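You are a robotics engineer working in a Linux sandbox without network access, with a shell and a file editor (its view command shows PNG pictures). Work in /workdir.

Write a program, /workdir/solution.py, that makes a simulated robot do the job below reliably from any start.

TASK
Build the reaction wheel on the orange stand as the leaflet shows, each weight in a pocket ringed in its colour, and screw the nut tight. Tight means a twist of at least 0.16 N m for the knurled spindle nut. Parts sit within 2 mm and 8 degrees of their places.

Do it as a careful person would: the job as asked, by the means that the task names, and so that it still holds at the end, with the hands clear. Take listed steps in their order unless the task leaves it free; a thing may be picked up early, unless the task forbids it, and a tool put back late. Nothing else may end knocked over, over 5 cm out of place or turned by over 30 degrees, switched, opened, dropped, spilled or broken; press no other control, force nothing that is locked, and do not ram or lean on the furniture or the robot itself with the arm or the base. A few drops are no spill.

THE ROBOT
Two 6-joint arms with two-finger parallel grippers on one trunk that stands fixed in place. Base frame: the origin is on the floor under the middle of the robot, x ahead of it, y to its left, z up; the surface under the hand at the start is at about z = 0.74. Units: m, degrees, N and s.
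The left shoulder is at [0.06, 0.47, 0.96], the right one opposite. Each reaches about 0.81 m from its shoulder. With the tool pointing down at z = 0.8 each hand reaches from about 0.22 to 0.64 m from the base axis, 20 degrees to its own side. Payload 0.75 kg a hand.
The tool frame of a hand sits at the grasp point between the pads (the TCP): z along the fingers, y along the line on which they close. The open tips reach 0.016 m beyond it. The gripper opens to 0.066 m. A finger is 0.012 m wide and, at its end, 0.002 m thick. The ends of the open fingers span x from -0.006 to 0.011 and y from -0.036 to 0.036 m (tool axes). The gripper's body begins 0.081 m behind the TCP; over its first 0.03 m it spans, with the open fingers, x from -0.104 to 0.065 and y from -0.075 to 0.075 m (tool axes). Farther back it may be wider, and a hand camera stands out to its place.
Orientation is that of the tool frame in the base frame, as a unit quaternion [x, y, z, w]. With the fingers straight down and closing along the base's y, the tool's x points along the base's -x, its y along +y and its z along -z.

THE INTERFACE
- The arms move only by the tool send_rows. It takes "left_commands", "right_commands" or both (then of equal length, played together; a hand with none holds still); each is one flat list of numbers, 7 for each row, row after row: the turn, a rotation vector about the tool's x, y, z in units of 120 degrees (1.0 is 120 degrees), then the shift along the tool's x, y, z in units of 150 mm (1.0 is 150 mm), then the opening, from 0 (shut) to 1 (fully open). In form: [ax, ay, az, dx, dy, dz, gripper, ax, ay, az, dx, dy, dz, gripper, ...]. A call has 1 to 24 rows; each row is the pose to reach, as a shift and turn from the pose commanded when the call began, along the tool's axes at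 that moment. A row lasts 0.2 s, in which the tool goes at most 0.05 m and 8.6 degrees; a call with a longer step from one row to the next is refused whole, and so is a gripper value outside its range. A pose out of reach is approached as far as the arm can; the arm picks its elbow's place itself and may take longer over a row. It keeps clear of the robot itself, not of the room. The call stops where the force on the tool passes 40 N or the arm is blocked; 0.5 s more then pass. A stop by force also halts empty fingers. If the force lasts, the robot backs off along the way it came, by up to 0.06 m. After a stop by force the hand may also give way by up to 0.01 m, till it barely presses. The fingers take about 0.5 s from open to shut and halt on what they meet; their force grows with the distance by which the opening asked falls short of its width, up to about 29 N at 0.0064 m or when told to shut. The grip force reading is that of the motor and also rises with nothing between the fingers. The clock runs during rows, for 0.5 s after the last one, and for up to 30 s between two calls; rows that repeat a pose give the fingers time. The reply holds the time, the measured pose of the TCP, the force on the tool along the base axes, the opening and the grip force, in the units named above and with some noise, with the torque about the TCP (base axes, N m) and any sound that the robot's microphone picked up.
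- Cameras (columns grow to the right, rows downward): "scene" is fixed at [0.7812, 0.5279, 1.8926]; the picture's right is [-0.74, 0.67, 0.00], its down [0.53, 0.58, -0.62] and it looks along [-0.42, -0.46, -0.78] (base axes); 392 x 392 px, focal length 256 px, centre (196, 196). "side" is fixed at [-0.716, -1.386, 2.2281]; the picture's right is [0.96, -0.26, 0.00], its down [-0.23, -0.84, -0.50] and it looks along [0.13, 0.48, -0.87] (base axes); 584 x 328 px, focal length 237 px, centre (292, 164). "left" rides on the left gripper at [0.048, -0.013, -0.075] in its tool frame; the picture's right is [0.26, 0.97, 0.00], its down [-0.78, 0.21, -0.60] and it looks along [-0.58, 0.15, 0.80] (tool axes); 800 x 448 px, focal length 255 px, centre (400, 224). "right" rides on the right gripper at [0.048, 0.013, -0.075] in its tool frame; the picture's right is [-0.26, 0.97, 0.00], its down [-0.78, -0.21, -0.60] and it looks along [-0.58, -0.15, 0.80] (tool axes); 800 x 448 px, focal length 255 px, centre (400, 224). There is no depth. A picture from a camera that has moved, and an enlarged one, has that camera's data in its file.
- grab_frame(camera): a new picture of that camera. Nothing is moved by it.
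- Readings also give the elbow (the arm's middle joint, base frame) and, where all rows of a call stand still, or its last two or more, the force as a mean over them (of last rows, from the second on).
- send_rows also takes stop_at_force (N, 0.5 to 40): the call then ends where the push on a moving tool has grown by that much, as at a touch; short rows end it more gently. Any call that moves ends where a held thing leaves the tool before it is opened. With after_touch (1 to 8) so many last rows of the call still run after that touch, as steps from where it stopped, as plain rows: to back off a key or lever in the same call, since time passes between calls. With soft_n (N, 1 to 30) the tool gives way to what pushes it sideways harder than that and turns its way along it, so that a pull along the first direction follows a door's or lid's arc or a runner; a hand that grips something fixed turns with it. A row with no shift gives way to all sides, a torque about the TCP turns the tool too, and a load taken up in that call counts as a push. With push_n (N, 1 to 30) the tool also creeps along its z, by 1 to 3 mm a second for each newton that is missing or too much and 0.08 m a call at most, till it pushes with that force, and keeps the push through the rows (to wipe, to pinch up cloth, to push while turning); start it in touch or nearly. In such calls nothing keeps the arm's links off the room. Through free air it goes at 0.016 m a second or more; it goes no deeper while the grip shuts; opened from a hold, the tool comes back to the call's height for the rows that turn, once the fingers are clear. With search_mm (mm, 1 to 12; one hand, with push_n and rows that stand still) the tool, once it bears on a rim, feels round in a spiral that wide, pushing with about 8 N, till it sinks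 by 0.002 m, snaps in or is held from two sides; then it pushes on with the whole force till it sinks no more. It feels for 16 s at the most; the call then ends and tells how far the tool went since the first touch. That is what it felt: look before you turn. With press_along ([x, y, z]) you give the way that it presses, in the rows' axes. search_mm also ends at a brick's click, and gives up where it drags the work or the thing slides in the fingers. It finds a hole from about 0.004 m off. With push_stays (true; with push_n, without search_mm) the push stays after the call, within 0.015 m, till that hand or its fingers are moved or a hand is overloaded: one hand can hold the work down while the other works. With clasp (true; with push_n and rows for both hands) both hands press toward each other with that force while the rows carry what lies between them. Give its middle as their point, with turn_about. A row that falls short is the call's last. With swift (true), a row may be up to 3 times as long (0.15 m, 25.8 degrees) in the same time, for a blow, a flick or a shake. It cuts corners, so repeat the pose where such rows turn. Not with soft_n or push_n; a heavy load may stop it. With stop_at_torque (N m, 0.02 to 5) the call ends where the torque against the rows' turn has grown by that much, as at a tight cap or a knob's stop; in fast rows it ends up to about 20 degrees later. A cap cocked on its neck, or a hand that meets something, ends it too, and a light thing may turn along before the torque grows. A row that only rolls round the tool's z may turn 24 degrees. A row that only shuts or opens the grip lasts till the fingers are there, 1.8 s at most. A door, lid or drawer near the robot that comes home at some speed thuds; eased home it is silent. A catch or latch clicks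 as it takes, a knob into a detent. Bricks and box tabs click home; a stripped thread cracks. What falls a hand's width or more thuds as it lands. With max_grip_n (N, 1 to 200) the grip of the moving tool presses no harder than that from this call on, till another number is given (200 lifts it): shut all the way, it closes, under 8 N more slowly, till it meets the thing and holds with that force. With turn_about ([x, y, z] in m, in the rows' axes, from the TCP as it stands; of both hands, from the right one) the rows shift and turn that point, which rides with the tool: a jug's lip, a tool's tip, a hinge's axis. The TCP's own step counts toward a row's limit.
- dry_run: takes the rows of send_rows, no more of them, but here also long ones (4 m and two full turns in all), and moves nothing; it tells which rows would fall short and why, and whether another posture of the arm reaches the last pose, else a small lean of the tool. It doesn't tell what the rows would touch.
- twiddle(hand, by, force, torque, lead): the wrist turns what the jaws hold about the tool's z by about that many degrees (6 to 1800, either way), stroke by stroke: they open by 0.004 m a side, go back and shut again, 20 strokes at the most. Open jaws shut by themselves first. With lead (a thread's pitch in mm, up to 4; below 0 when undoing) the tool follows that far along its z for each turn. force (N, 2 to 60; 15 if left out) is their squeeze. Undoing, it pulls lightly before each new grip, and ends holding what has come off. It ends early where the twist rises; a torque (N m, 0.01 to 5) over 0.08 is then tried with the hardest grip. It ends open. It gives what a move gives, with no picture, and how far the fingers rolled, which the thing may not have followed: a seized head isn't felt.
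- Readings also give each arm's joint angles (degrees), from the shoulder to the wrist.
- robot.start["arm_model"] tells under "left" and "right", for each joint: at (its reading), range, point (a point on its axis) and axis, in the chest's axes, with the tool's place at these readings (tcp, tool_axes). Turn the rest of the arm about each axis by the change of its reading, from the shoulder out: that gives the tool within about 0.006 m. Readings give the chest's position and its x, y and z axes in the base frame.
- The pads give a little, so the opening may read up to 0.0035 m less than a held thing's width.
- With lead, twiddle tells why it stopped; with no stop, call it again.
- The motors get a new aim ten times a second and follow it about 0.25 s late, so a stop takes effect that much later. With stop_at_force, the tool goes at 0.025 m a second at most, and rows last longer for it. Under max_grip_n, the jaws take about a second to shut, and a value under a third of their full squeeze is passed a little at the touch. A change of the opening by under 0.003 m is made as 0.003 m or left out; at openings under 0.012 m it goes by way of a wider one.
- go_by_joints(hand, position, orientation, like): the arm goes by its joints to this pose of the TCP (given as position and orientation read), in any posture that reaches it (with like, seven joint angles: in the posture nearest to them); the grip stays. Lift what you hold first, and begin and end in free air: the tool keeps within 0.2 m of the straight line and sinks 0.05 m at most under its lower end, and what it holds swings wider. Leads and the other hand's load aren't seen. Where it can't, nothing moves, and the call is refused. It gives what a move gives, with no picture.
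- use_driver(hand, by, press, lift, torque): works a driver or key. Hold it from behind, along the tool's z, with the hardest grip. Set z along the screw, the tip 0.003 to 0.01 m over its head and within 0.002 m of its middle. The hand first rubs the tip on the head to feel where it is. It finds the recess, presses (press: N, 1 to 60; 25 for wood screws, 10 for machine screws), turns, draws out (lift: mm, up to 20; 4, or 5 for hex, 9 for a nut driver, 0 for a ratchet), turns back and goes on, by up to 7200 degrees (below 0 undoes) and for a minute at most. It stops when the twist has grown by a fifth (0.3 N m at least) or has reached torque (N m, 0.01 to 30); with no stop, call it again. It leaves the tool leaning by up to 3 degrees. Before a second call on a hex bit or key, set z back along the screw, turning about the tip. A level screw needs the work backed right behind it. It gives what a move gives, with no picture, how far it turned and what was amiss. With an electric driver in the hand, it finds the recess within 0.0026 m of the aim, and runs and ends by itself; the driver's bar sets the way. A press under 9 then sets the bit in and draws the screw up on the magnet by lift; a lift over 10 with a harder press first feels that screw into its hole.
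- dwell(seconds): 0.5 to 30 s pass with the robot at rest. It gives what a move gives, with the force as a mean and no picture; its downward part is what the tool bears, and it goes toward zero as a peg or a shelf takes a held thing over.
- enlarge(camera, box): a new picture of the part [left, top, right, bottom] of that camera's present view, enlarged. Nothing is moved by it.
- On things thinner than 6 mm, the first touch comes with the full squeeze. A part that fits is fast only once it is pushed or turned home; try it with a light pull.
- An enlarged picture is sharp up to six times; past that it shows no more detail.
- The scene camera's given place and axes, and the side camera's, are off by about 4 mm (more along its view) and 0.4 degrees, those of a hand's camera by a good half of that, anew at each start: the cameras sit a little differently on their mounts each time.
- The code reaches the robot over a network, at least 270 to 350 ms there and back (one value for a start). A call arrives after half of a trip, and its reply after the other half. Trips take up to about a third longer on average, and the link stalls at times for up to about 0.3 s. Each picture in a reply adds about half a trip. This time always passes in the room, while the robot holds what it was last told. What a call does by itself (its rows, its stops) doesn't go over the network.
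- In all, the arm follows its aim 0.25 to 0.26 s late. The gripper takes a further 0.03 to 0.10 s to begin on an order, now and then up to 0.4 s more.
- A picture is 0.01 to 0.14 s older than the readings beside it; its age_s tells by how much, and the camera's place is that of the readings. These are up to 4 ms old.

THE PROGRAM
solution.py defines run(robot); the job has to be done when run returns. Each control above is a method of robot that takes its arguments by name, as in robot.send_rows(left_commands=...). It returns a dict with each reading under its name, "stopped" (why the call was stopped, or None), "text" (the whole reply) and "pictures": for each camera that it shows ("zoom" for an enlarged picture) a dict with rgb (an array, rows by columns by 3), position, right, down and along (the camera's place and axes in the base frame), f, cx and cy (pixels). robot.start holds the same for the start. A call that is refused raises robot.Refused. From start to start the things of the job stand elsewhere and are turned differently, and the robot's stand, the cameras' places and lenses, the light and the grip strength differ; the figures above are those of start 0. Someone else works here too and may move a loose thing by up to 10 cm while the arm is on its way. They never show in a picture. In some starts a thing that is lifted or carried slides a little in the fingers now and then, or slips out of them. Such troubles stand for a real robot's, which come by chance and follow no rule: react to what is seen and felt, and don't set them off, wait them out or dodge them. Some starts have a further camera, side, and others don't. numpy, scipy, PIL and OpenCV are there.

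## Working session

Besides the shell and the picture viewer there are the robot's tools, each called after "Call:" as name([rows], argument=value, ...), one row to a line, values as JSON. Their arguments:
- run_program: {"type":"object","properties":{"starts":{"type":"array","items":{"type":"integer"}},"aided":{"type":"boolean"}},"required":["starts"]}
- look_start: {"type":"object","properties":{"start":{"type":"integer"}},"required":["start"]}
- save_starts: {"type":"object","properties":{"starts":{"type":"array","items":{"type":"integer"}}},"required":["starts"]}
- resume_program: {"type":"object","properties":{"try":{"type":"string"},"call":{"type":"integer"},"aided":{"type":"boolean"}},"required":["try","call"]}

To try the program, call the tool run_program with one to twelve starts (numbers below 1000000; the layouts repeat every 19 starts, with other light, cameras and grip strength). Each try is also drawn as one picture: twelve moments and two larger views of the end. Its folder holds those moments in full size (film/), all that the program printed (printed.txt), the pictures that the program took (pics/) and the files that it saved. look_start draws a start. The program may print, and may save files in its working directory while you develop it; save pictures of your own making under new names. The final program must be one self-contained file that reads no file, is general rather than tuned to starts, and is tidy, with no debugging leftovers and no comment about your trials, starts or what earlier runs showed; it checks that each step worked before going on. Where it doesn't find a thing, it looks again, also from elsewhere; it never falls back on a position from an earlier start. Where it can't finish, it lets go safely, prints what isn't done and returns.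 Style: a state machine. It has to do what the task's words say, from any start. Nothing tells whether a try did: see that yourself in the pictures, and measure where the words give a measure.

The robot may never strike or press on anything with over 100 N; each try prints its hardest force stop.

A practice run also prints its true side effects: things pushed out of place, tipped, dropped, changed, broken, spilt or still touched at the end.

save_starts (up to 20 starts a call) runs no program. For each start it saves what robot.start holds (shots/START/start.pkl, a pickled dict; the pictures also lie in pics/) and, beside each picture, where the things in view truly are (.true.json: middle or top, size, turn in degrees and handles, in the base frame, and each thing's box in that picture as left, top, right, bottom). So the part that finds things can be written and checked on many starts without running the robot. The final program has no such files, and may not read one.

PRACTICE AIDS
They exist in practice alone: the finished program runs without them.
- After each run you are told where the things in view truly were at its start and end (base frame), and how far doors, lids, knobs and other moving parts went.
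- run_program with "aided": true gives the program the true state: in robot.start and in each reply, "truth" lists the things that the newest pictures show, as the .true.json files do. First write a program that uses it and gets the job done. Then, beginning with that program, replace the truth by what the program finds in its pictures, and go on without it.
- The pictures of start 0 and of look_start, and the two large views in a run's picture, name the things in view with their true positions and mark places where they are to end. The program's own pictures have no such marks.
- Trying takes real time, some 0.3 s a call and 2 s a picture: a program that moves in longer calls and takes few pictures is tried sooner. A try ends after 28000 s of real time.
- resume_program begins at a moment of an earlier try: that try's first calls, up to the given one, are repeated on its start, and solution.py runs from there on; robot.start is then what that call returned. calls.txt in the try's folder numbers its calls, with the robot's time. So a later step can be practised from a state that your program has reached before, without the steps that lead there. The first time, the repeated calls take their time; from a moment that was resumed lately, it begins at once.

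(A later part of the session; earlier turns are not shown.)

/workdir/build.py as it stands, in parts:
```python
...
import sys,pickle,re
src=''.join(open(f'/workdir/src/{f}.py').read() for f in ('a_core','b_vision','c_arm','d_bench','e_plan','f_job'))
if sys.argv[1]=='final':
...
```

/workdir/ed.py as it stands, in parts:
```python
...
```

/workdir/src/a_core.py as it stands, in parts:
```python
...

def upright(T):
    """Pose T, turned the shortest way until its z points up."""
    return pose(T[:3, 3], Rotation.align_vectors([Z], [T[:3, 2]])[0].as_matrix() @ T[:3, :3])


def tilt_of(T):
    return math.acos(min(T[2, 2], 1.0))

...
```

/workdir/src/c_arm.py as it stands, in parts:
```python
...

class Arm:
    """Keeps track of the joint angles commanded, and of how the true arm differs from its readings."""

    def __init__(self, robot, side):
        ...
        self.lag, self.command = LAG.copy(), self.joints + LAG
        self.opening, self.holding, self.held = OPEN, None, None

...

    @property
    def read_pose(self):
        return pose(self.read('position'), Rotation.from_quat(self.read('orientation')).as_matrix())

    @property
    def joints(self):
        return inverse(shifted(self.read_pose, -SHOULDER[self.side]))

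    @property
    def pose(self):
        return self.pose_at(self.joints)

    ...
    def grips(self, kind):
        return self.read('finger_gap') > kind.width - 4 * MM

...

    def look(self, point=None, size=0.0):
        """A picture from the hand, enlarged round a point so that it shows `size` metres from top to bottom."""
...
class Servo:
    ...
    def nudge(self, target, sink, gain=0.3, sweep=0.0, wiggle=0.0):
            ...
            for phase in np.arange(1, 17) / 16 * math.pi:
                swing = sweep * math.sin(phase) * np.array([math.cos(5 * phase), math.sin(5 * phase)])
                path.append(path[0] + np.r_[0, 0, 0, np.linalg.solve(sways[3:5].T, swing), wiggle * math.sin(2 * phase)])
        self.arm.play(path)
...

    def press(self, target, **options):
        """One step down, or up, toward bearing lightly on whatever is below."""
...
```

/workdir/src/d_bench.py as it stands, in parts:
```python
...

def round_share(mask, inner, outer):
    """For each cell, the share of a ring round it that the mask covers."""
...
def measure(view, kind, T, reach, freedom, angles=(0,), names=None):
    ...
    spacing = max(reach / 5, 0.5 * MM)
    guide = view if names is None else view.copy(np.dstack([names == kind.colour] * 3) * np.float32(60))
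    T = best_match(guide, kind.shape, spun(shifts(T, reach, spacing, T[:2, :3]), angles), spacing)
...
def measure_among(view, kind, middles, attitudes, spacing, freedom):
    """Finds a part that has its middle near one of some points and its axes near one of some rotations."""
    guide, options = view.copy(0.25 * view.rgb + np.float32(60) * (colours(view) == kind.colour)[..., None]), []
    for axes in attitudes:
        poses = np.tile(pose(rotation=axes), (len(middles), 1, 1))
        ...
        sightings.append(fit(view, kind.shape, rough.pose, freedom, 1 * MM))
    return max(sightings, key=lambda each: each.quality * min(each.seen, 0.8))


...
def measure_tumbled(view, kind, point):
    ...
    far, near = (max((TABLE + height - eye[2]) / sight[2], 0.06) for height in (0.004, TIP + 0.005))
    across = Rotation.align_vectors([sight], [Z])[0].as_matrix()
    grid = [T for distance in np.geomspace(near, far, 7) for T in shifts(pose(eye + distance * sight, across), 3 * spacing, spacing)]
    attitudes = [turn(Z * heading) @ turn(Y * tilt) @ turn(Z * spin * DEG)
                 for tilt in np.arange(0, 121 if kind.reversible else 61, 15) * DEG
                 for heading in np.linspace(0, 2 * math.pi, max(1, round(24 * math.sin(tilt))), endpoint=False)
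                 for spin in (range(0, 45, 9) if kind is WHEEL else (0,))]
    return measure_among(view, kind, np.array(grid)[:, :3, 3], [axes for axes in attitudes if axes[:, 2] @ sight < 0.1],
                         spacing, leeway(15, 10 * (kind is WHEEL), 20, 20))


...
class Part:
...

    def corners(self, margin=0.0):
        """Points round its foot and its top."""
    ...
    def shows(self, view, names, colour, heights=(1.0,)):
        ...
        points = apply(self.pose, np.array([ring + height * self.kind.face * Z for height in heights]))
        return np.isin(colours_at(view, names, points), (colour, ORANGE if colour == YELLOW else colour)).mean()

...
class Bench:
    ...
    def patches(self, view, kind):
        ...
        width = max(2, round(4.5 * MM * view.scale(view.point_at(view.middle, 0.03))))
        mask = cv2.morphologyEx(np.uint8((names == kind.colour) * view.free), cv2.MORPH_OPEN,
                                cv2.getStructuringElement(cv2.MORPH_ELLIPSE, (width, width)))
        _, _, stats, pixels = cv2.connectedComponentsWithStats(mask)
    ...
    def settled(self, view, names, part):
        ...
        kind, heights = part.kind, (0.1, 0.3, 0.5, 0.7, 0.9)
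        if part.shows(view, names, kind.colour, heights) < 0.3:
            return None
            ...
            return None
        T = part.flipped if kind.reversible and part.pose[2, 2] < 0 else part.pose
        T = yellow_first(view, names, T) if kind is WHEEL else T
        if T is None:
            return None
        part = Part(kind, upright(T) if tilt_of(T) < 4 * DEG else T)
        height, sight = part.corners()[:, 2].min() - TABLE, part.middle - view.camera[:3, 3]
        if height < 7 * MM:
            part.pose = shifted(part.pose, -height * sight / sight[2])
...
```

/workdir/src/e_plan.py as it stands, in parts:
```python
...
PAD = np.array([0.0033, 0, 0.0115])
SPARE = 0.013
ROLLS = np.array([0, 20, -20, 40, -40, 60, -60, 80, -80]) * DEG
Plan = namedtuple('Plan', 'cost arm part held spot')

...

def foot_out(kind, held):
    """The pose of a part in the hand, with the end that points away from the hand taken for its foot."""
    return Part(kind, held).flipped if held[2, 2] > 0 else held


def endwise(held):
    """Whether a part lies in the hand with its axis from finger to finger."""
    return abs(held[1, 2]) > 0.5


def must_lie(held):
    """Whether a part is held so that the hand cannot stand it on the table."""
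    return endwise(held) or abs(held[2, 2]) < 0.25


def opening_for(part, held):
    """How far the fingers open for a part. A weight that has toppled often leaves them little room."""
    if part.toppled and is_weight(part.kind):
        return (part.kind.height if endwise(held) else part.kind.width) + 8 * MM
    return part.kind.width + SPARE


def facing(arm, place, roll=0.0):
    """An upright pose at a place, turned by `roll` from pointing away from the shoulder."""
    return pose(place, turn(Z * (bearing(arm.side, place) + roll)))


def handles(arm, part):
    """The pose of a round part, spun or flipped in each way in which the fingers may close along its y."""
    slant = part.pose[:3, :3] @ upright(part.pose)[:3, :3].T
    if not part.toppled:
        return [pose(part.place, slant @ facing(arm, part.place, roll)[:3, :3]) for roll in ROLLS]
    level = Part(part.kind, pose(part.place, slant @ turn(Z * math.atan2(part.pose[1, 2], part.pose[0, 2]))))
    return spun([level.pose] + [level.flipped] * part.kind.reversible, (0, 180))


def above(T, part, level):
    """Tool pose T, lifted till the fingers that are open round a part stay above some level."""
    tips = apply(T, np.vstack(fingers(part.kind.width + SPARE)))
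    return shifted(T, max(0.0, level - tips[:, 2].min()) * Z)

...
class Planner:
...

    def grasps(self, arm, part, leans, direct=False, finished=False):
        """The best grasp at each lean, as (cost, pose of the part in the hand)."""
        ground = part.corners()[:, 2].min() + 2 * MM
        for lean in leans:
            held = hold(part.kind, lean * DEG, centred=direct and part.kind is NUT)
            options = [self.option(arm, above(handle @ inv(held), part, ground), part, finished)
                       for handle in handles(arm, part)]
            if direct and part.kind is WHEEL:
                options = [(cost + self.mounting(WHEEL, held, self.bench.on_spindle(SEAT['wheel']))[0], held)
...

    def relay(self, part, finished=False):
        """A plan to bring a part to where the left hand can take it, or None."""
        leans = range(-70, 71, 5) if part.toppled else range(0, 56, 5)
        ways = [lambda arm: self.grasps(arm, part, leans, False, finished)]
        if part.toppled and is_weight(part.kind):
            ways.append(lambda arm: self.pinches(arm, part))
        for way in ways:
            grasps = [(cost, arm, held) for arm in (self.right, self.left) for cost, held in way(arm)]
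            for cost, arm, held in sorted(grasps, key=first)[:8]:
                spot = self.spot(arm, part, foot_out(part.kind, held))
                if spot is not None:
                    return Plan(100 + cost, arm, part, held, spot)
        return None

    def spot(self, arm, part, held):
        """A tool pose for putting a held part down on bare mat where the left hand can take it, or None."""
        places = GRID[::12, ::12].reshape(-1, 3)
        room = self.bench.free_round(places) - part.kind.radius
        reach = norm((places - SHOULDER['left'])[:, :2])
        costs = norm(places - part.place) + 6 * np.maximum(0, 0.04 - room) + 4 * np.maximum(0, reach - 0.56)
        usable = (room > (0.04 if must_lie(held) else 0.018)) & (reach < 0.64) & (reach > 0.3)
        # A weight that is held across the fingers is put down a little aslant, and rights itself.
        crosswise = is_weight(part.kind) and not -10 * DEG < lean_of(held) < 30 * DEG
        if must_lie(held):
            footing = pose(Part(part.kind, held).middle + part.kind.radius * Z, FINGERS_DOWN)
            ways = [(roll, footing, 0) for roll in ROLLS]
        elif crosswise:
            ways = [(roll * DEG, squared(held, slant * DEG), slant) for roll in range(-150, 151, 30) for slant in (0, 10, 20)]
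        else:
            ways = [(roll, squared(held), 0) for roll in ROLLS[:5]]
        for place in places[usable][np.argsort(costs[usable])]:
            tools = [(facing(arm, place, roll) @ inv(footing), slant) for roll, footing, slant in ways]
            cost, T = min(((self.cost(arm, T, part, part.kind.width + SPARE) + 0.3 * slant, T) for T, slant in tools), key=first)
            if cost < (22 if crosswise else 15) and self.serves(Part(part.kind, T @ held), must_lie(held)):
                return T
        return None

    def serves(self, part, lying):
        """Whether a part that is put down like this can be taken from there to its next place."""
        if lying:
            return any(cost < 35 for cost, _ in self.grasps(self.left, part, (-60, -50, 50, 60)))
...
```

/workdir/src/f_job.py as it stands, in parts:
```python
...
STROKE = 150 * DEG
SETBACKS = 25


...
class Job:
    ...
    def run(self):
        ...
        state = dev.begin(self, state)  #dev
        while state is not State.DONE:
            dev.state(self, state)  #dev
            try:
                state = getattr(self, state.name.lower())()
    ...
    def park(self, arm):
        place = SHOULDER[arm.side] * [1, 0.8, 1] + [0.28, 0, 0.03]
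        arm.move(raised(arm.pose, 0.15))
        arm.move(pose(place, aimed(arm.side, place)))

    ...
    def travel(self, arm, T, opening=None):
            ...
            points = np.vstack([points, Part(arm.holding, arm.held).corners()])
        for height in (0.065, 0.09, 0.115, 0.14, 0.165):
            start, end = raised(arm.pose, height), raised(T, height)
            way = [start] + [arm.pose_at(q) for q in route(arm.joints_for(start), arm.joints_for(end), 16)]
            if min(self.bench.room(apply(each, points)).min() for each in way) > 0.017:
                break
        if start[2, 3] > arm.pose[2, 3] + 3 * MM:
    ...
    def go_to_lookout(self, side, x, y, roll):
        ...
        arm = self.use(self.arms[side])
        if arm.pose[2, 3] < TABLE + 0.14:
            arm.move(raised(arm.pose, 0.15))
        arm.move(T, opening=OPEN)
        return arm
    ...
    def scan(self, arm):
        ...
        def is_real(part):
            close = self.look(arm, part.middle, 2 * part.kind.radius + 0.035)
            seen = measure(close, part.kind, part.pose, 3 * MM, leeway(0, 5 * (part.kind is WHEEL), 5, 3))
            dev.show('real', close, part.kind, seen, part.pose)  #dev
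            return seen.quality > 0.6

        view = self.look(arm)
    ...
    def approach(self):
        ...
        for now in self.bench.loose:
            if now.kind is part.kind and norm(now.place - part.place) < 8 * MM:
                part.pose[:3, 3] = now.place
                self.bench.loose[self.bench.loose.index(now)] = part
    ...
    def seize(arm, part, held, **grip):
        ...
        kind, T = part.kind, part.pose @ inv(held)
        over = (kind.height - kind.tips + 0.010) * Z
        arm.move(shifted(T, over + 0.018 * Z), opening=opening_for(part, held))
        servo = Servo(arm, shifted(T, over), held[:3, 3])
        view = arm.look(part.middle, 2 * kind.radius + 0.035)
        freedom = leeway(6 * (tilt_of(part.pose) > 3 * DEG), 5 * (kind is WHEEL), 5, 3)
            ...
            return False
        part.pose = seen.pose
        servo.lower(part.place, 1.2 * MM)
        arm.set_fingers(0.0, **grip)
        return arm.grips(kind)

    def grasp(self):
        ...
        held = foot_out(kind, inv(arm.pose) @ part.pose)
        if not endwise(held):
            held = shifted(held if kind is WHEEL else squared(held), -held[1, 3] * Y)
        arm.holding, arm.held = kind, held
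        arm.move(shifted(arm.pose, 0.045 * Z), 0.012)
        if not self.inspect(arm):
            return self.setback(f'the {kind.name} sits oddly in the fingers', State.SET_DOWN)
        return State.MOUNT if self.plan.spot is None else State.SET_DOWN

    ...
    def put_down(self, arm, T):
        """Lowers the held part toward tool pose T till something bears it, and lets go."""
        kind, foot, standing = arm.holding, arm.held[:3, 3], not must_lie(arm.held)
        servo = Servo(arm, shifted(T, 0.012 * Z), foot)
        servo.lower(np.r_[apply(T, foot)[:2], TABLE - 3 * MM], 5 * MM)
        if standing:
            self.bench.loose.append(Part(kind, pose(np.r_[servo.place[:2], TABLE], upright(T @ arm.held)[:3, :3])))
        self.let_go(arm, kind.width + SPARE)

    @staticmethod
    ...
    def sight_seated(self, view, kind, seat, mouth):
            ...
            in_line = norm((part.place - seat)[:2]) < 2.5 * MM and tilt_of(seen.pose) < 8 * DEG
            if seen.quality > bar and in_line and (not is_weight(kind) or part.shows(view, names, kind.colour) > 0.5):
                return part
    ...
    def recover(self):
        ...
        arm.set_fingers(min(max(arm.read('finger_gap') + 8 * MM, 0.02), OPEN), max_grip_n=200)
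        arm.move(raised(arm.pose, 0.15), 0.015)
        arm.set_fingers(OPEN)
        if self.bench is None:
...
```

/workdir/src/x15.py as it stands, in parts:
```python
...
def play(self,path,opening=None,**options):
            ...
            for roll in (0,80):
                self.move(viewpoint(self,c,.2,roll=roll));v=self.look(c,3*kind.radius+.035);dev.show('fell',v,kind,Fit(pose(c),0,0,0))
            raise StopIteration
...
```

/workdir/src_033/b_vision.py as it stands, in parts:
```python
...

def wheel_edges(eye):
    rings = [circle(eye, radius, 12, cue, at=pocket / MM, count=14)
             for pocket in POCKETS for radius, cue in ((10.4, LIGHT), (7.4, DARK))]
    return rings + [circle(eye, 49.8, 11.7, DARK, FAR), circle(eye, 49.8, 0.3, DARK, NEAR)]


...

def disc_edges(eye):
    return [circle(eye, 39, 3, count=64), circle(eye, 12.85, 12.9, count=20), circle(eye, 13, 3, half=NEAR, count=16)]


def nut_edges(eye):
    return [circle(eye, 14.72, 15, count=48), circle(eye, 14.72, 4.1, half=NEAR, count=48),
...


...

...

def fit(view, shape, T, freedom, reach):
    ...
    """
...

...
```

View /workdir/tmp/m.png

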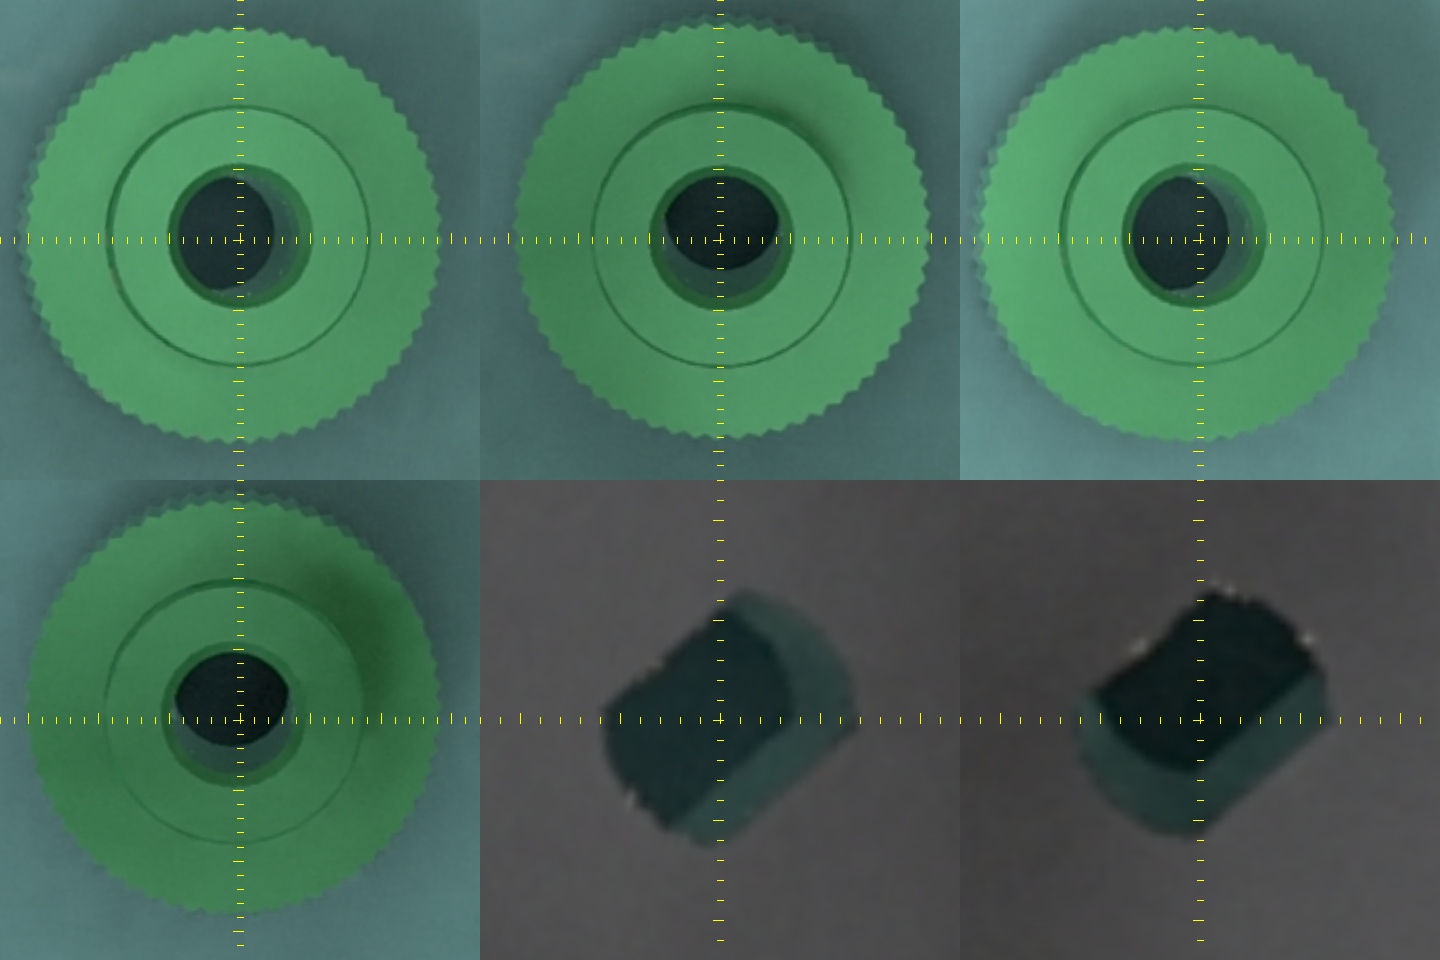

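```bash
cd /workdir && cp -r src src_044 && cat > p4.py <<'E'
from ed import *
sub('b_vision',
("""def wheel_edges(eye):
    rings""","""def wheel_edges(eye):
    if eye[2] < 0:
        return [circle(eye, 49.8, 0.3, DARK, FAR, count=64), circle(eye, 49.8, 11.7, DARK, NEAR, count=64),
                circle(eye, 6.4, 0, DARK, count=10)]
    rings"""),
("""def disc_edges(eye):
""","""def disc_edges(eye):
    if eye[2] < 0:
        return [circle(eye, 39, 0, count=64), circle(eye, 4.5, 0, count=12)]
"""),
("""    return [circle(eye, 14.72, 15, count=48), circle(eye, 14.72, 4.1, half=NEAR, count=48),
            flanks(eye, 15, 6, 13, count=3), circle(eye, 4.33, 15, count=20)]
""","""    if eye[2] < 0:
        return [circle(eye, 14.72, 4.1, count=48), circle(eye, 14.72, 15, half=NEAR, count=48),
                flanks(eye, 15, 6, 13, count=3), circle(eye, 9, 0), circle(eye, 5.1, 0, count=20)]
    boss = [circle(eye, 9, 0, half=NEAR)] if eye[2] < 0.3 * norm(eye[:2]) else []
    return boss + [circle(eye, 14.72, 15, count=48), circle(eye, 14.72, 4.1, half=NEAR, count=48),
                   flanks(eye, 15, 6, 13, count=3), circle(eye, 4.33, 15, count=20)]
"""),
("'pose quality seen information')","'pose quality seen support information')"),
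("""    outline that lies on an edge.
""","""    outline that lies on an edge, the support is the number of such points.
"""),
("visible.mean(), information)","visible.mean(), agreeing.sum(), information)"),
)
sub('c_arm',
("""        return self.read('finger_gap') > kind.width - 4 * MM""","""        return self.read('finger_gap') > span(kind, self.held) - 4 * MM"""),
("""class Arm:
""","""def endwise(held):
    \"\"\"Whether a part lies in the hand with its axis from finger to finger.\"\"\"
    return abs(held[1, 2]) > 0.5


def span(kind, held):
    \"\"\"How far a held part keeps the fingers apart.\"\"\"
    return kind.face if endwise(held) else kind.width


class Arm:
"""),
("""    def look(self, point""","""    def rise(self):
        \"\"\"Lifts the hand to where it can turn freely, which is higher if it leans far.\"\"\"
        T = raised(self.pose, 0.15 if self.pose[2, 2] < -0.6 else 0.22)
        if T[2, 3] > self.pose[2, 3] + 0.01:
            self.move(T, 0.02)

    def look(self, point"""),
("""    def press(self, target""","""    def slide(self, start, end):
        \"\"\"Takes the point along a line in small steps.\"\"\"
        for target in np.linspace(start, end, 6)[1:]:
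            self.nudge(target, (start - end)[2] / 5, gain=0.0)
        self.lower(end, 3 * MM)

    def press(self, target"""),
)
sub('d_bench',
("""def round_share""","""def shades(kind):
    \"\"\"The colours that a part may show: brass can look orange, and the wheel's underside grey.\"\"\"
    return {YELLOW: (YELLOW, ORANGE), BLACK: (BLACK, GREY)}.get(kind.colour, kind.colour)


def round_share"""),
("""    guide = view if names is None else view.copy(""","""    guide = view if names is None or kind is WHEEL else view.copy("""),
("""    guide, options = view.copy(0.25 * view.rgb + np.float32(60) * (colours(view) == kind.colour)[..., None]), []
""","""    own_colour, options = (colours(view) == kind.colour)[..., None], []
    guide = view if kind is WHEEL else view.copy(0.25 * view.rgb + np.float32(60) * own_colour)
"""),
("""                 for tilt in np.arange(0, 121 if kind.reversible else 61, 15) * DEG
""","""                 for tilt in np.arange(0, 121 if kind.reversible else 181, 15) * DEG
"""),
("""                 for spin in (range(0, 45, 9) if kind is WHEEL else (0,))]
    return measure_among(view, kind, np.array(grid)[:, :3, 3], [axes for axes in attitudes if axes[:, 2] @ sight < 0.1],
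                         spacing, leeway(15, 10 * (kind is WHEEL), 20, 20))
""","""                 for spin in (range(0, 45, 9) if kind is WHEEL and tilt < 2 else (0,))]
    sides = [[axes for axes in attitudes if side * axes[:, 2] @ sight < 0.1] for side in (1, -1)[:2 - kind.reversible]]
    middles, freedom = np.array(grid)[:, :3, 3], leeway(15, 10 * (kind is WHEEL), 20, 20)
    return max((measure_among(view, kind, middles, side, spacing, freedom) for side in sides),
               key=lambda seen: seen.support * seen.quality)
"""),
("""    def corners(self, margin""","""    @property
    def face_down(self):
        return self.pose[2, 2] < -0.3

    @property
    def lowest(self):
        \"\"\"The height of its lowest point over the table.\"\"\"
        rings = [(self.kind.radius, 0), (self.kind.radius, self.kind.face), (self.kind.width / 2, self.kind.height)]
        return min(apply(self.pose, radius * ring_of(16) + height * Z)[:, 2].min() for radius, height in rings) - TABLE

    def corners(self, margin"""),
("""        return np.isin(colours_at(view, names, points), (colour, ORANGE if colour == YELLOW else colour)).mean()""",
 """        return np.isin(colours_at(view, names, points), colour).mean()"""),
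("""        mask = cv2.morphologyEx(np.uint8((names == kind.colour) * view.free), cv2.MORPH_OPEN,
""","""        coloured = np.isin(names, shades(kind)) & (names != ORANGE)
        mask = cv2.morphologyEx(np.uint8(coloured * view.free), cv2.MORPH_OPEN,
"""),
("if part.shows(view, names, kind.colour, heights) < 0.3:","if part.shows(view, names, shades(kind), heights) < 0.3:"),
("""        T = part.flipped if kind.reversible and part.pose[2, 2] < 0 else part.pose
        T = yellow_first(view, names, T) if kind is WHEEL else T
        if T is None:
            return None
        part = Part(kind, upright(T) if tilt_of(T) < 4 * DEG else T)
        height, sight = part.corners()[:, 2].min() - TABLE, part.middle - view.camera[:3, 3]
""","""        T = part.flipped if kind.reversible and part.pose[2, 2] < 0 else part.pose
        T = yellow_first(view, names, T) if kind is WHEEL and not part.toppled else T
        if T is None:
            return None
        part = Part(kind, levelled(T) if abs(T[2, 2]) > math.cos(4 * DEG) else T)
        height, sight = part.lowest, part.middle - view.camera[:3, 3]
"""),
)
sub('a_core',
("""def upright(T):
    \"\"\"Pose T, turned the shortest way until its z points up.\"\"\"
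    return pose(T[:3, 3], Rotation.align_vectors([Z], [T[:3, 2]])[0].as_matrix() @ T[:3, :3])
""","""def swing(start, end):
    \"\"\"The shortest rotation from one direction to another.\"\"\"
    return Rotation.align_vectors([end], [start])[0].as_matrix()


def upright(T):
    \"\"\"Pose T, turned the shortest way until its z points up.\"\"\"
    return pose(T[:3, 3], swing(T[:3, 2], Z) @ T[:3, :3])


def levelled(T):
    \"\"\"Pose T, turned the shortest way until its z points up or down.\"\"\"
    return pose(T[:3, 3], swing(T[:3, 2], np.sign(T[2, 2]) * Z) @ T[:3, :3])
"""),
("return math.acos(min(T[2, 2], 1.0))","return math.acos(np.clip(T[2, 2], -1, 1))"))
sub('d_bench',("across = Rotation.align_vectors([sight], [Z])[0].as_matrix()","across = swing(Z, sight)"))
sub('c_arm',("""                swing = sweep * math.sin(phase) * np.array([math.cos(5 * phase), math.sin(5 * phase)])
                path.append(path[0] + np.r_[0, 0, 0, np.linalg.solve(sways[3:5].T, swing), wiggle * math.sin(2 * phase)])""",
"""                aside = sweep * math.sin(phase) * np.array([math.cos(5 * phase), math.sin(5 * phase)])
                path.append(path[0] + np.r_[0, 0, 0, np.linalg.solve(sways[3:5].T, aside), wiggle * math.sin(2 * phase)])"""))
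between('e_plan','def foot_out','def facing','''def foot_out(kind, held):
    """The pose of a part in the hand. If its ends are alike, the one away from the hand is taken for its foot."""
    return Part(kind, held).flipped if kind.reversible and held[2, 2] > 0 else held


def by_rim(kind, held):
    return kind in (WHEEL, DISC) and endwise(held)


def pinched(kind, held):
    """The pose in the hand of a wheel or disc, once the fingers have shut on its rim."""
    side = np.sign(held[1, 2])
    return pose((RIM[2] + kind.radius) * Z - side * kind.face / 2 * Y, turn(-X * side * 90 * DEG))


def backward(part, T):
    """The way from a part's rim, within its plane, out to where a finger is clear of it."""
    out = apply(inv(part.pose), T[:3, 3]) * [1, 1, 0]
    return 0.02 * part.pose[:3, :3] @ out / norm(out)


def must_lie(held):
    """Whether a part is held so that the hand cannot stand it on the table."""
    return endwise(held) or held[2, 2] > -0.25


def opening_for(part, held):
    """How far the fingers open for a part. A weight that has toppled often leaves them little room."""
    if by_rim(part.kind, held):
        return OPEN
    return span(part.kind, held) + (8 * MM if part.toppled and is_weight(part.kind) else SPARE)


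def ground(kind, held, tilt):
    """The pose in the hand of the spot under a part that touches the table with its axis tilted by an angle."""
    axis = FINGERS_DOWN @ held[:3, 2]
    axes = swing(axis, math.cos(tilt) * Z + math.sin(tilt) * np.r_[axis[:2], 0] / norm(axis[:2])) @ FINGERS_DOWN
    part = Part(kind, pose(TABLE * Z, axes) @ held)
    return inv(pose(-np.r_[part.middle[:2], part.lowest], axes))


def footings(kind, held):
    """Sets of ways to put a held part down, as (turn about the vertical, pose of the spot in the hand, cost)."""
    if must_lie(held):
        spots_in_hand = [ground(kind, held, tilt * DEG) for tilt in ((30, 40) if by_rim(kind, held) else (90,))]
        return [[(roll, spot, -10) for roll in ALL_ROUND for spot in spots_in_hand]]
    # A small part that is held across the fingers may be put down a little aslant, and rights itself.
    slants = (0, 10, 20) if kind.radius < DISC.radius else (0,)
    plain = [(roll, squared(held), 0) for roll in ROLLS[:5]]
    awkward = [(roll, squared(held, slant * DEG), 0.3 * slant - 7) for roll in ALL_ROUND for slant in slants]
    return [awkward] if is_weight(kind) and not -10 * DEG < lean_of(held) < 30 * DEG else [plain, awkward]


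''')
sub('e_plan',
("""SPARE = 0.013
""","""# Where the edge of a rim lies on the pad of the open finger that goes under it.
RIM = np.array([0, -OPEN / 2, 0.004])
SPARE = 0.013
"""),
("""Plan = namedtuple""","""ALL_ROUND = np.arange(-180, 180, 30) * DEG
Plan = namedtuple"""),
("""    def grasps(self, arm, part, leans""","""    def rims(self, arm, part):
        \"\"\"Grasps for a wheel or disc that lies face down: one finger goes under its rim and lifts it to the other.\"\"\"
        edge = pose([part.kind.radius, 0, part.kind.face], np.array([Y, -Z, -X]).T)
        for handle, pitch, roll in itertools.product(spun([part.pose], range(0, 360, 15)), (20, 30, 40), (0, 180)):
            T = handle @ edge @ pose(rotation=turn(X * pitch * DEG)) @ pose(-RIM, turn(Z * roll * DEG))
            tools = [T, shifted(T, backward(part, T))]
            if min(apply(each, np.vstack(fingers(OPEN)))[:, 2].min() for each in tools) > TABLE:
                cost = max(self.cost(arm, each, part, OPEN) for each in tools)
                if cost < math.inf:
                    yield cost + 0.4 * pitch, inv(T) @ part.pose

    def grasps(self, arm, part, leans"""),
("""        ground = part.corners()[:, 2].min() + 2 * MM
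        for lean in leans:
            held = hold(part.kind, lean * DEG, centred=direct and part.kind is NUT)
            options = [self.option(arm, above(handle @ inv(held), part, ground), part, finished)
                       for handle in handles(arm, part)]
""","""        level = TABLE + part.lowest + 2 * MM
        for lean in leans:
            held = hold(part.kind, lean * DEG, centred=direct and part.kind is NUT)
            options = [self.option(arm, above(handle @ inv(held), part, level), part, finished)
                       for handle in handles(arm, Part(part.kind, part.flipped) if part.face_down else part)]
"""),
)
between('e_plan','    def relay',None,'''    def relay(self, part, finished=False):
        """A plan to bring a part to where the left hand can take it, or None.

        A nut that lies face down is first laid on its side; a wheel or disc is turned over by its rim.
        """
        leans = (-40, -35, 40, 45, 50, 55) if part.face_down else range(-70, 71, 5) if part.toppled else range(0, 56, 5)
        ways = [functools.partial(self.grasps, leans=leans, finished=finished)]
        if part.face_down and part.kind is not NUT:
            ways = [self.rims]
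        elif part.toppled and is_weight(part.kind):
            ways.append(self.pinches)
        for way in ways:
            grasps = [(cost, arm, held) for arm in (self.right, self.left) for cost, held in way(arm, part)]
            for cost, arm, held in sorted(grasps, key=first)[:8]:
                spot = self.spot(arm, part, pinched(part.kind, held) if by_rim(part.kind, held) else foot_out(part.kind, held))
                if spot is not None:
                    return Plan(100 + cost, arm, part, held, spot)
        return None

    def spot(self, arm, part, held):
        """A tool pose for putting a held part down on bare mat where the left hand can take it, or None."""
        kind, places = part.kind, GRID[::12, ::12].reshape(-1, 3)
        room = self.bench.free_round(places) - kind.radius
        reach = norm((places - SHOULDER['left'])[:, :2])
        costs = norm(places - part.place) + 6 * np.maximum(0, 0.04 - room) + 4 * np.maximum(0, reach - 0.56)
        lying = must_lie(held) and not by_rim(kind, held)
        usable = (room > (0.04 if lying else 0.018)) & (reach < 0.64) & (reach > 0.3)
        opening = opening_for(Part(kind, np.eye(4)), held)
        for ways, place in itertools.product(footings(kind, held), places[usable][np.argsort(costs[usable])]):
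            tools = [(facing(arm, place, roll) @ inv(footing), extra) for roll, footing, extra in ways]
            cost, T = min(((self.cost(arm, T, part, opening) + extra, T) for T, extra in tools), key=first)
            if cost < 15 and self.serves(Part(kind, T @ held if lying else pose(place, upright(T @ held)[:3, :3]))):
                return T
        return None

    def serves(self, part):
        """Whether a part that is put down like this can be taken from there to its next place."""
        if part.toppled:
            return any(cost < 35 for cost, _ in self.grasps(self.left, part, (-60, -50, 50, 60)))
        return self.direct(part, finished=True) is not None
''')
sub('f_job',
("SETBACKS = 25\n","SETBACKS, STEPS = 25, 400\n"),
("""        while state is not State.DONE:
            dev.state(self, state)  #dev
""","""        for count in itertools.count():
            if state is State.DONE:
                break
            state = state if count < STEPS else State.LEAVE
            dev.state(self, state)  #dev
"""),
("""        arm.move(raised(arm.pose, 0.15))
        arm.move(pose(place""","""        arm.rise()
        arm.move(pose(place"""),
("""        for height in (0.065, 0.09, 0.115, 0.14, 0.165):
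""","""        for height in np.arange(0.065, 0.22 if endwise(arm.held) else 0.17, 0.025):
"""),
("""            if min(self.bench.room(apply(each, points)).min() for each in way) > 0.017:
""","""            swept = np.vstack([apply(each, points) for each in way])
            if min(self.bench.room(swept).min(), swept[:, 2].min() - TABLE) > 0.017:
"""),
("""        if arm.pose[2, 3] < TABLE + 0.14:
            arm.move(raised(arm.pose, 0.15))
""","""        arm.rise()
"""),
("""            seen = measure(close, part.kind, part.pose, 3 * MM, leeway(0, 5 * (part.kind is WHEEL), 5, 3))
            dev.show('real', close, part.kind, seen, part.pose)  #dev
            return seen.quality > 0.6
""","""            freedom = leeway(0, 5 * (part.kind is WHEEL), 5, 3)
            seen, over = (measure(close, part.kind, T, 3 * MM, freedom) for T in (part.pose, part.flipped))
            dev.show('real', close, part.kind, seen, part.pose)  #dev
            dev.p('   over', seen.support, over.support, over.quality)  #dev
            return seen.quality > 0.6 and (part.kind.reversible or seen.support * seen.quality > over.support * over.quality)
"""),
("""            if now.kind is part.kind and norm(now.place - part.place) < 8 * MM:
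""","""            spin = wrap(step_between(part.pose, now.pose)[2], math.pi) * (now.kind is WHEEL)
            if now.kind is part.kind and norm(now.place - part.place) < 8 * MM and abs(spin) < 5 * DEG:
"""),
("""        over = (kind.height - kind.tips + 0.010) * Z
        arm.move(shifted(T, over + 0.018 * Z), opening=opening_for(part, held))
        servo = Servo(arm, shifted(T, over), held[:3, 3])
""","""        point, back = held[:3, 3], np.zeros(3)
        if by_rim(kind, held):
            point, back = RIM * [1, -np.sign(held[1, 2]), 1], backward(part, T)
        over = back + (kind.height - kind.tips + 0.010) * Z
        arm.move(shifted(T, over + 0.018 * Z), opening=opening_for(part, held))
        servo = Servo(arm, shifted(T, over), point)
"""),
("""        part.pose = seen.pose
        servo.lower(part.place, 1.2 * MM)
        arm.set_fingers(0.0, **grip)
""","""        part.pose, arm.held = seen.pose, held
        target = apply(part.pose @ inv(held), point)
        servo.lower(target + back, 1.2 * MM)
        if back.any():
            servo.slide(target + back, target)
        arm.set_fingers(0.0, **grip)
"""),
("""        if not endwise(held):
            held = shifted""","""        if by_rim(kind, held):
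            held = pinched(kind, held)
        elif not endwise(held):
            held = shifted"""),
("""        if not self.inspect(arm):
            return self.setback(f'the {kind.name} sits oddly in the fingers', State.SET_DOWN)
        return State.MOUNT""","""        if not by_rim(kind, held) and not self.inspect(arm):
            return self.setback(f'the {kind.name} sits oddly in the fingers', State.SET_DOWN)
        return State.MOUNT"""),
("""        kind, foot, standing = arm.holding, arm.held[:3, 3], not must_lie(arm.held)
        servo = Servo(arm, shifted(T, 0.012 * Z), foot)
        servo.lower(np.r_[apply(T, foot)[:2], TABLE - 3 * MM], 5 * MM)
        if standing:
            self.bench.loose.append(Part(kind, pose(np.r_[servo.place[:2], TABLE], upright(T @ arm.held)[:3, :3])))
        self.let_go(arm, kind.width + SPARE)
""","""        kind, held = arm.holding, arm.held
        servo = Servo(arm, shifted(T, 0.012 * Z), held[:3, 3])
        servo.lower(apply(T, servo.point) - 5 * MM * Z, 5 * MM)
        if not must_lie(held):
            self.bench.loose.append(Part(kind, pose(np.r_[servo.place[:2], TABLE], upright(T @ held)[:3, :3])))
        if by_rim(kind, held):
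            # The lower finger lets the rim down as it opens, and is then drawn out from under it.
            arm.set_fingers(OPEN)
            arm.move(shifted(arm.pose, -0.035 * T[:3, 2] * [1, 1, 0]), 0.006)
        self.let_go(arm, opening_for(Part(kind, np.eye(4)), held))
"""),
("part.shows(view, names, kind.colour) > 0.5","part.shows(view, names, shades(kind)) > 0.5"),
("""        arm.move(raised(arm.pose, 0.15), 0.015)
        arm.set_fingers(OPEN)""","""        arm.rise()
        arm.set_fingers(OPEN)"""),
)
sub('c_arm',("OPEN, None, None","OPEN, None, np.eye(4)"))
E
python3 p4.py && sed -i 's/Fit(np.eye(4),0,0,0)/Fit(np.eye(4),0,0,0,0)/' src/z_dev.py && sed -i 's/Fit(pose(c),0,0,0)/Fit(pose(c),0,0,0,0)/' src/x15.py && python3 build.py dev "job.setbacks>16"
cat > tt18.py <<'E'
__name__='x';exec(open('/workdir/fv.py').read())
import time
K={k.name:k for k in KINDS};ims=[]
def test(e,kind,point,tilt):
    v=view(e);t=time.time();s=measure_tumbled(v,kind,point);p=Part(kind,s.pose);names=colours(v)
    print(kind.name,'q %.2f seen %.2f sup %d'%(s.quality,s.seen,s.support),'tilt %.0f/%s'%(tilt_of(s.pose)/DEG,tilt),'err',(p.middle-point)/MM,'lowest %.1f'%(p.lowest/MM),'shows %.2f'%p.shows(v,names,shades(kind),(.1,.5,.9)),'%.1fs'%(time.time()-t))
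    ims.append(cv2.resize(overlay(v,[(kind.shape,s.pose)])[:,170:630],None,fx=.6,fy=.6,interpolation=cv2.INTER_AREA))
for r,tilt in (('036',180),('037',69),('038',69),('039',9),('040',69),('041',180),('042',46),('043',180),('044',180)):
    for e in load(r+'_start2'):
        if e['tag']=='fell':test(e,K[e['kind']],e['pose'][:3,3],tilt)
F=load('035_start1')
for i in (155,156,158,159,161,162,164,170):
    e=F[i];t=[t for t in e['truth'] if 'disc' in t['name']]
    if t:test(e,DISC,apply(inv(e['world']),np.array(t[0]['centre'])),t[0]['tilt'])
sheet(ims,6)
E
python3 tt18.py
```

```text
1928 lines
wheel q 0.77 seen 1.00 sup 57 tilt 179/180 err [ 0.13 -0.06  1.58] lowest 0.8 shows 1.00 13.2s
wheel q 0.61 seen 1.00 sup 45 tilt 179/180 err [0.14 0.54 1.49] lowest 0.8 shows 1.00 13.7s
wheel q 0.93 seen 1.00 sup 239 tilt 69/69 err [-0.17  0.13  0.51] lowest 10.7 shows 0.86 12.7s
wheel q 0.96 seen 1.00 sup 244 tilt 69/69 err [0.15 0.71 0.58] lowest 10.7 shows 0.81 11.8s
wheel q 0.83 seen 1.00 sup 60 tilt 111/69 err [-4.44 -8.43 -2.31] lowest 10.8 shows 0.83 11.9s
wheel q 0.96 seen 1.00 sup 247 tilt 69/69 err [0.01 1.02 1.35] lowest 10.9 shows 0.81 12.1s
wheel q 0.99 seen 1.00 sup 253 tilt 9/9 err [ 0.56 -0.5   0.35] lowest 0.5 shows 0.67 12.9s
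wheel q 0.97 seen 1.00 sup 248 tilt 8/9 err [ 0.34 -0.02  0.56] lowest 1.0 shows 1.00 13.0s
wheel q 0.92 seen 1.00 sup 233 tilt 69/69 err [0.31 0.49 0.52] lowest 10.8 shows 0.81 11.6s
wheel q 0.96 seen 1.00 sup 245 tilt 69/69 err [0.28 0.5  0.44] lowest 10.7 shows 0.78 11.3s
nut q 0.98 seen 1.00 sup 110 tilt 180/180 err [-0.14  0.31  2.02] lowest 1.5 shows 1.00 2.5s
nut q 0.94 seen 1.00 sup 103 tilt 178/180 err [ 0.09 -0.01  0.89] lowest -0.1 shows 1.00 2.4s
nut q 0.95 seen 1.00 sup 92 tilt 46/46 err [-0.14  0.82  1.17] lowest -1.8 shows 0.97 2.4s
nut q 0.97 seen 1.00 sup 93 tilt 46/46 err [0.16 0.77 1.86] lowest -1.1 shows 0.97 2.3s
nut q 1.00 seen 1.00 sup 112 tilt 180/180 err [-0.53  0.34  1.6 ] lowest 1.0 shows 1.00 2.4s
nut q 0.92 seen 1.00 sup 100 tilt 178/180 err [-0.43  0.29  1.03] lowest 0.1 shows 1.00 2.4s
nut q 0.98 seen 1.00 sup 111 tilt 180/180 err [-0.49  0.01  1.64] lowest 1.1 shows 1.00 2.2s
nut q 0.92 seen 1.00 sup 109 tilt 180/180 err [-0.52  0.88  2.14] lowest 1.6 shows 1.00 2.4s
clamp disc q 1.00 seen 0.23 sup 21 tilt 35/180 err [3.98 2.96 4.64] lowest -17.0 shows 0.08 2.4s
clamp disc q 0.96 seen 1.00 sup 73 tilt 180/180 err [0.75 0.02 1.18] lowest 0.7 shows 0.69 1.9s
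clamp disc q 0.97 seen 1.00 sup 74 tilt 180/180 err [-0.05  0.15  1.55] lowest 1.0 shows 0.67 1.9s
clamp disc q 0.96 seen 0.93 sup 68 tilt 180/180 err [-0.13  0.13  1.18] lowest 0.7 shows 0.67 2.0s
clamp disc q 1.00 seen 1.00 sup 76 tilt 180/180 err [-0.24  0.19  1.1 ] lowest 0.6 shows 0.72 1.9s
clamp disc q 0.84 seen 1.00 sup 64 tilt 180/180 err [-0.39 -0.26  2.28] lowest 1.7 shows 0.72 1.9s
clamp disc q 0.88 seen 1.00 sup 67 tilt 136/180 err [-0.15  0.82  2.92] lowest -15.8 shows 0.78 1.9s
clamp disc q 1.00 seen 1.00 sup 76 tilt 180/180 err [-0.31  0.32  1.92] lowest 1.4 shows 0.75 1.9s
```

```bash
cd /workdir && python3 - <<'E'
from ed import *
sub('d_bench',
("""    return max(sightings, key=lambda each: each.quality * min(each.seen, 0.8))
""","""    return max(sightings, key=lambda each: each.quality * min(each.seen, 0.8) - 0.2 * (Part(kind, each.pose).lowest < -8 * MM))
"""),
("""    return max((measure_among(view, kind, middles, side, spacing, freedom) for side in sides),
               key=lambda seen: seen.support * seen.quality)
""","""    sightings = [measure_among(view, kind, middles, side, spacing, freedom) for side in sides]
    if kind is WHEEL:
        same_outline = Part(kind._replace(height=kind.face), sightings[-1].pose).flipped
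        sightings.append(measure(view, kind, same_outline, 3 * MM, freedom, range(0, 45, 3)))
    return max(sightings, key=lambda seen: seen.support * seen.quality)
"""))
sub('b_vision',("""        return [circle(eye, 49.8, 0.3, DARK, FAR, count=64), circle(eye, 49.8, 11.7, DARK, NEAR, count=64),
                circle(eye, 6.4, 0, DARK, count=10)]""","""        return [circle(eye, 49.8, 0.3, half=FAR, count=64), circle(eye, 49.8, 11.7, half=NEAR, count=64),
                circle(eye, 6.4, 0, DARK, count=10)]"""))
E
python3 tt18.py
```

```text
wheel q 0.93 seen 1.00 sup 69 tilt 179/180 err [ 0.21 -0.02  1.41] lowest 0.7 shows 1.00 14.0s
wheel q 0.92 seen 1.00 sup 68 tilt 179/180 err [0.14 0.36 1.39] lowest 0.7 shows 1.00 12.6s
wheel q 0.93 seen 1.00 sup 239 tilt 69/69 err [-0.17  0.13  0.51] lowest 10.7 shows 0.86 13.6s
wheel q 0.96 seen 1.00 sup 244 tilt 69/69 err [0.15 0.71 0.58] lowest 10.7 shows 0.81 11.9s
wheel q 0.88 seen 1.00 sup 225 tilt 70/69 err [0.07 0.84 1.26] lowest 10.8 shows 0.89 12.8s
wheel q 0.96 seen 1.00 sup 247 tilt 69/69 err [0.01 1.02 1.35] lowest 10.9 shows 0.81 12.0s
wheel q 0.99 seen 1.00 sup 253 tilt 9/9 err [ 0.56 -0.5   0.35] lowest 0.5 shows 0.67 12.7s
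wheel q 0.97 seen 1.00 sup 248 tilt 8/9 err [ 0.34 -0.02  0.56] lowest 1.0 shows 1.00 12.6s
wheel q 0.92 seen 1.00 sup 233 tilt 69/69 err [0.31 0.49 0.52] lowest 10.8 shows 0.81 12.3s
wheel q 0.97 seen 1.00 sup 247 tilt 69/69 err [0.28 0.5  0.45] lowest 10.7 shows 0.86 12.3s
nut q 0.98 seen 1.00 sup 110 tilt 180/180 err [-0.14  0.31  2.02] lowest 1.5 shows 1.00 2.3s
nut q 0.94 seen 1.00 sup 103 tilt 178/180 err [ 0.09 -0.01  0.89] lowest -0.1 shows 1.00 2.2s
nut q 0.95 seen 1.00 sup 92 tilt 46/46 err [-0.14  0.82  1.17] lowest -1.8 shows 0.97 2.1s
nut q 0.97 seen 1.00 sup 93 tilt 46/46 err [0.16 0.77 1.86] lowest -1.1 shows 0.97 2.2s
nut q 1.00 seen 1.00 sup 112 tilt 180/180 err [-0.53  0.34  1.6 ] lowest 1.0 shows 1.00 2.3s
nut q 0.92 seen 1.00 sup 100 tilt 178/180 err [-0.43  0.29  1.03] lowest 0.1 shows 1.00 2.2s
nut q 0.98 seen 1.00 sup 111 tilt 180/180 err [-0.49  0.01  1.64] lowest 1.1 shows 1.00 2.2s
nut q 0.92 seen 1.00 sup 109 tilt 180/180 err [-0.52  0.88  2.14] lowest 1.6 shows 1.00 2.2s
clamp disc q 1.00 seen 0.26 sup 20 tilt 175/180 err [-0.26 -0.79 -0.4 ] lowest -1.9 shows 0.08 2.4s
clamp disc q 0.96 seen 1.00 sup 73 tilt 180/180 err [0.75 0.02 1.18] lowest 0.7 shows 0.69 2.0s
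clamp disc q 0.97 seen 1.00 sup 74 tilt 180/180 err [-0.05  0.15  1.55] lowest 1.0 shows 0.67 1.9s
clamp disc q 0.96 seen 0.93 sup 68 tilt 180/180 err [-0.13  0.13  1.18] lowest 0.7 shows 0.67 2.0s
clamp disc q 1.00 seen 1.00 sup 76 tilt 180/180 err [-0.24  0.19  1.1 ] lowest 0.6 shows 0.72 2.0s
clamp disc q 0.84 seen 1.00 sup 64 tilt 180/180 err [-0.39 -0.26  2.28] lowest 1.7 shows 0.72 1.9s
clamp disc q 0.86 seen 1.00 sup 65 tilt 180/180 err [-0.16 -0.45  2.38] lowest 1.8 shows 0.75 1.7s
clamp disc q 1.00 seen 1.00 sup 76 tilt 180/180 err [-0.31  0.32  1.92] lowest 1.4 shows 0.75 1.7s
```

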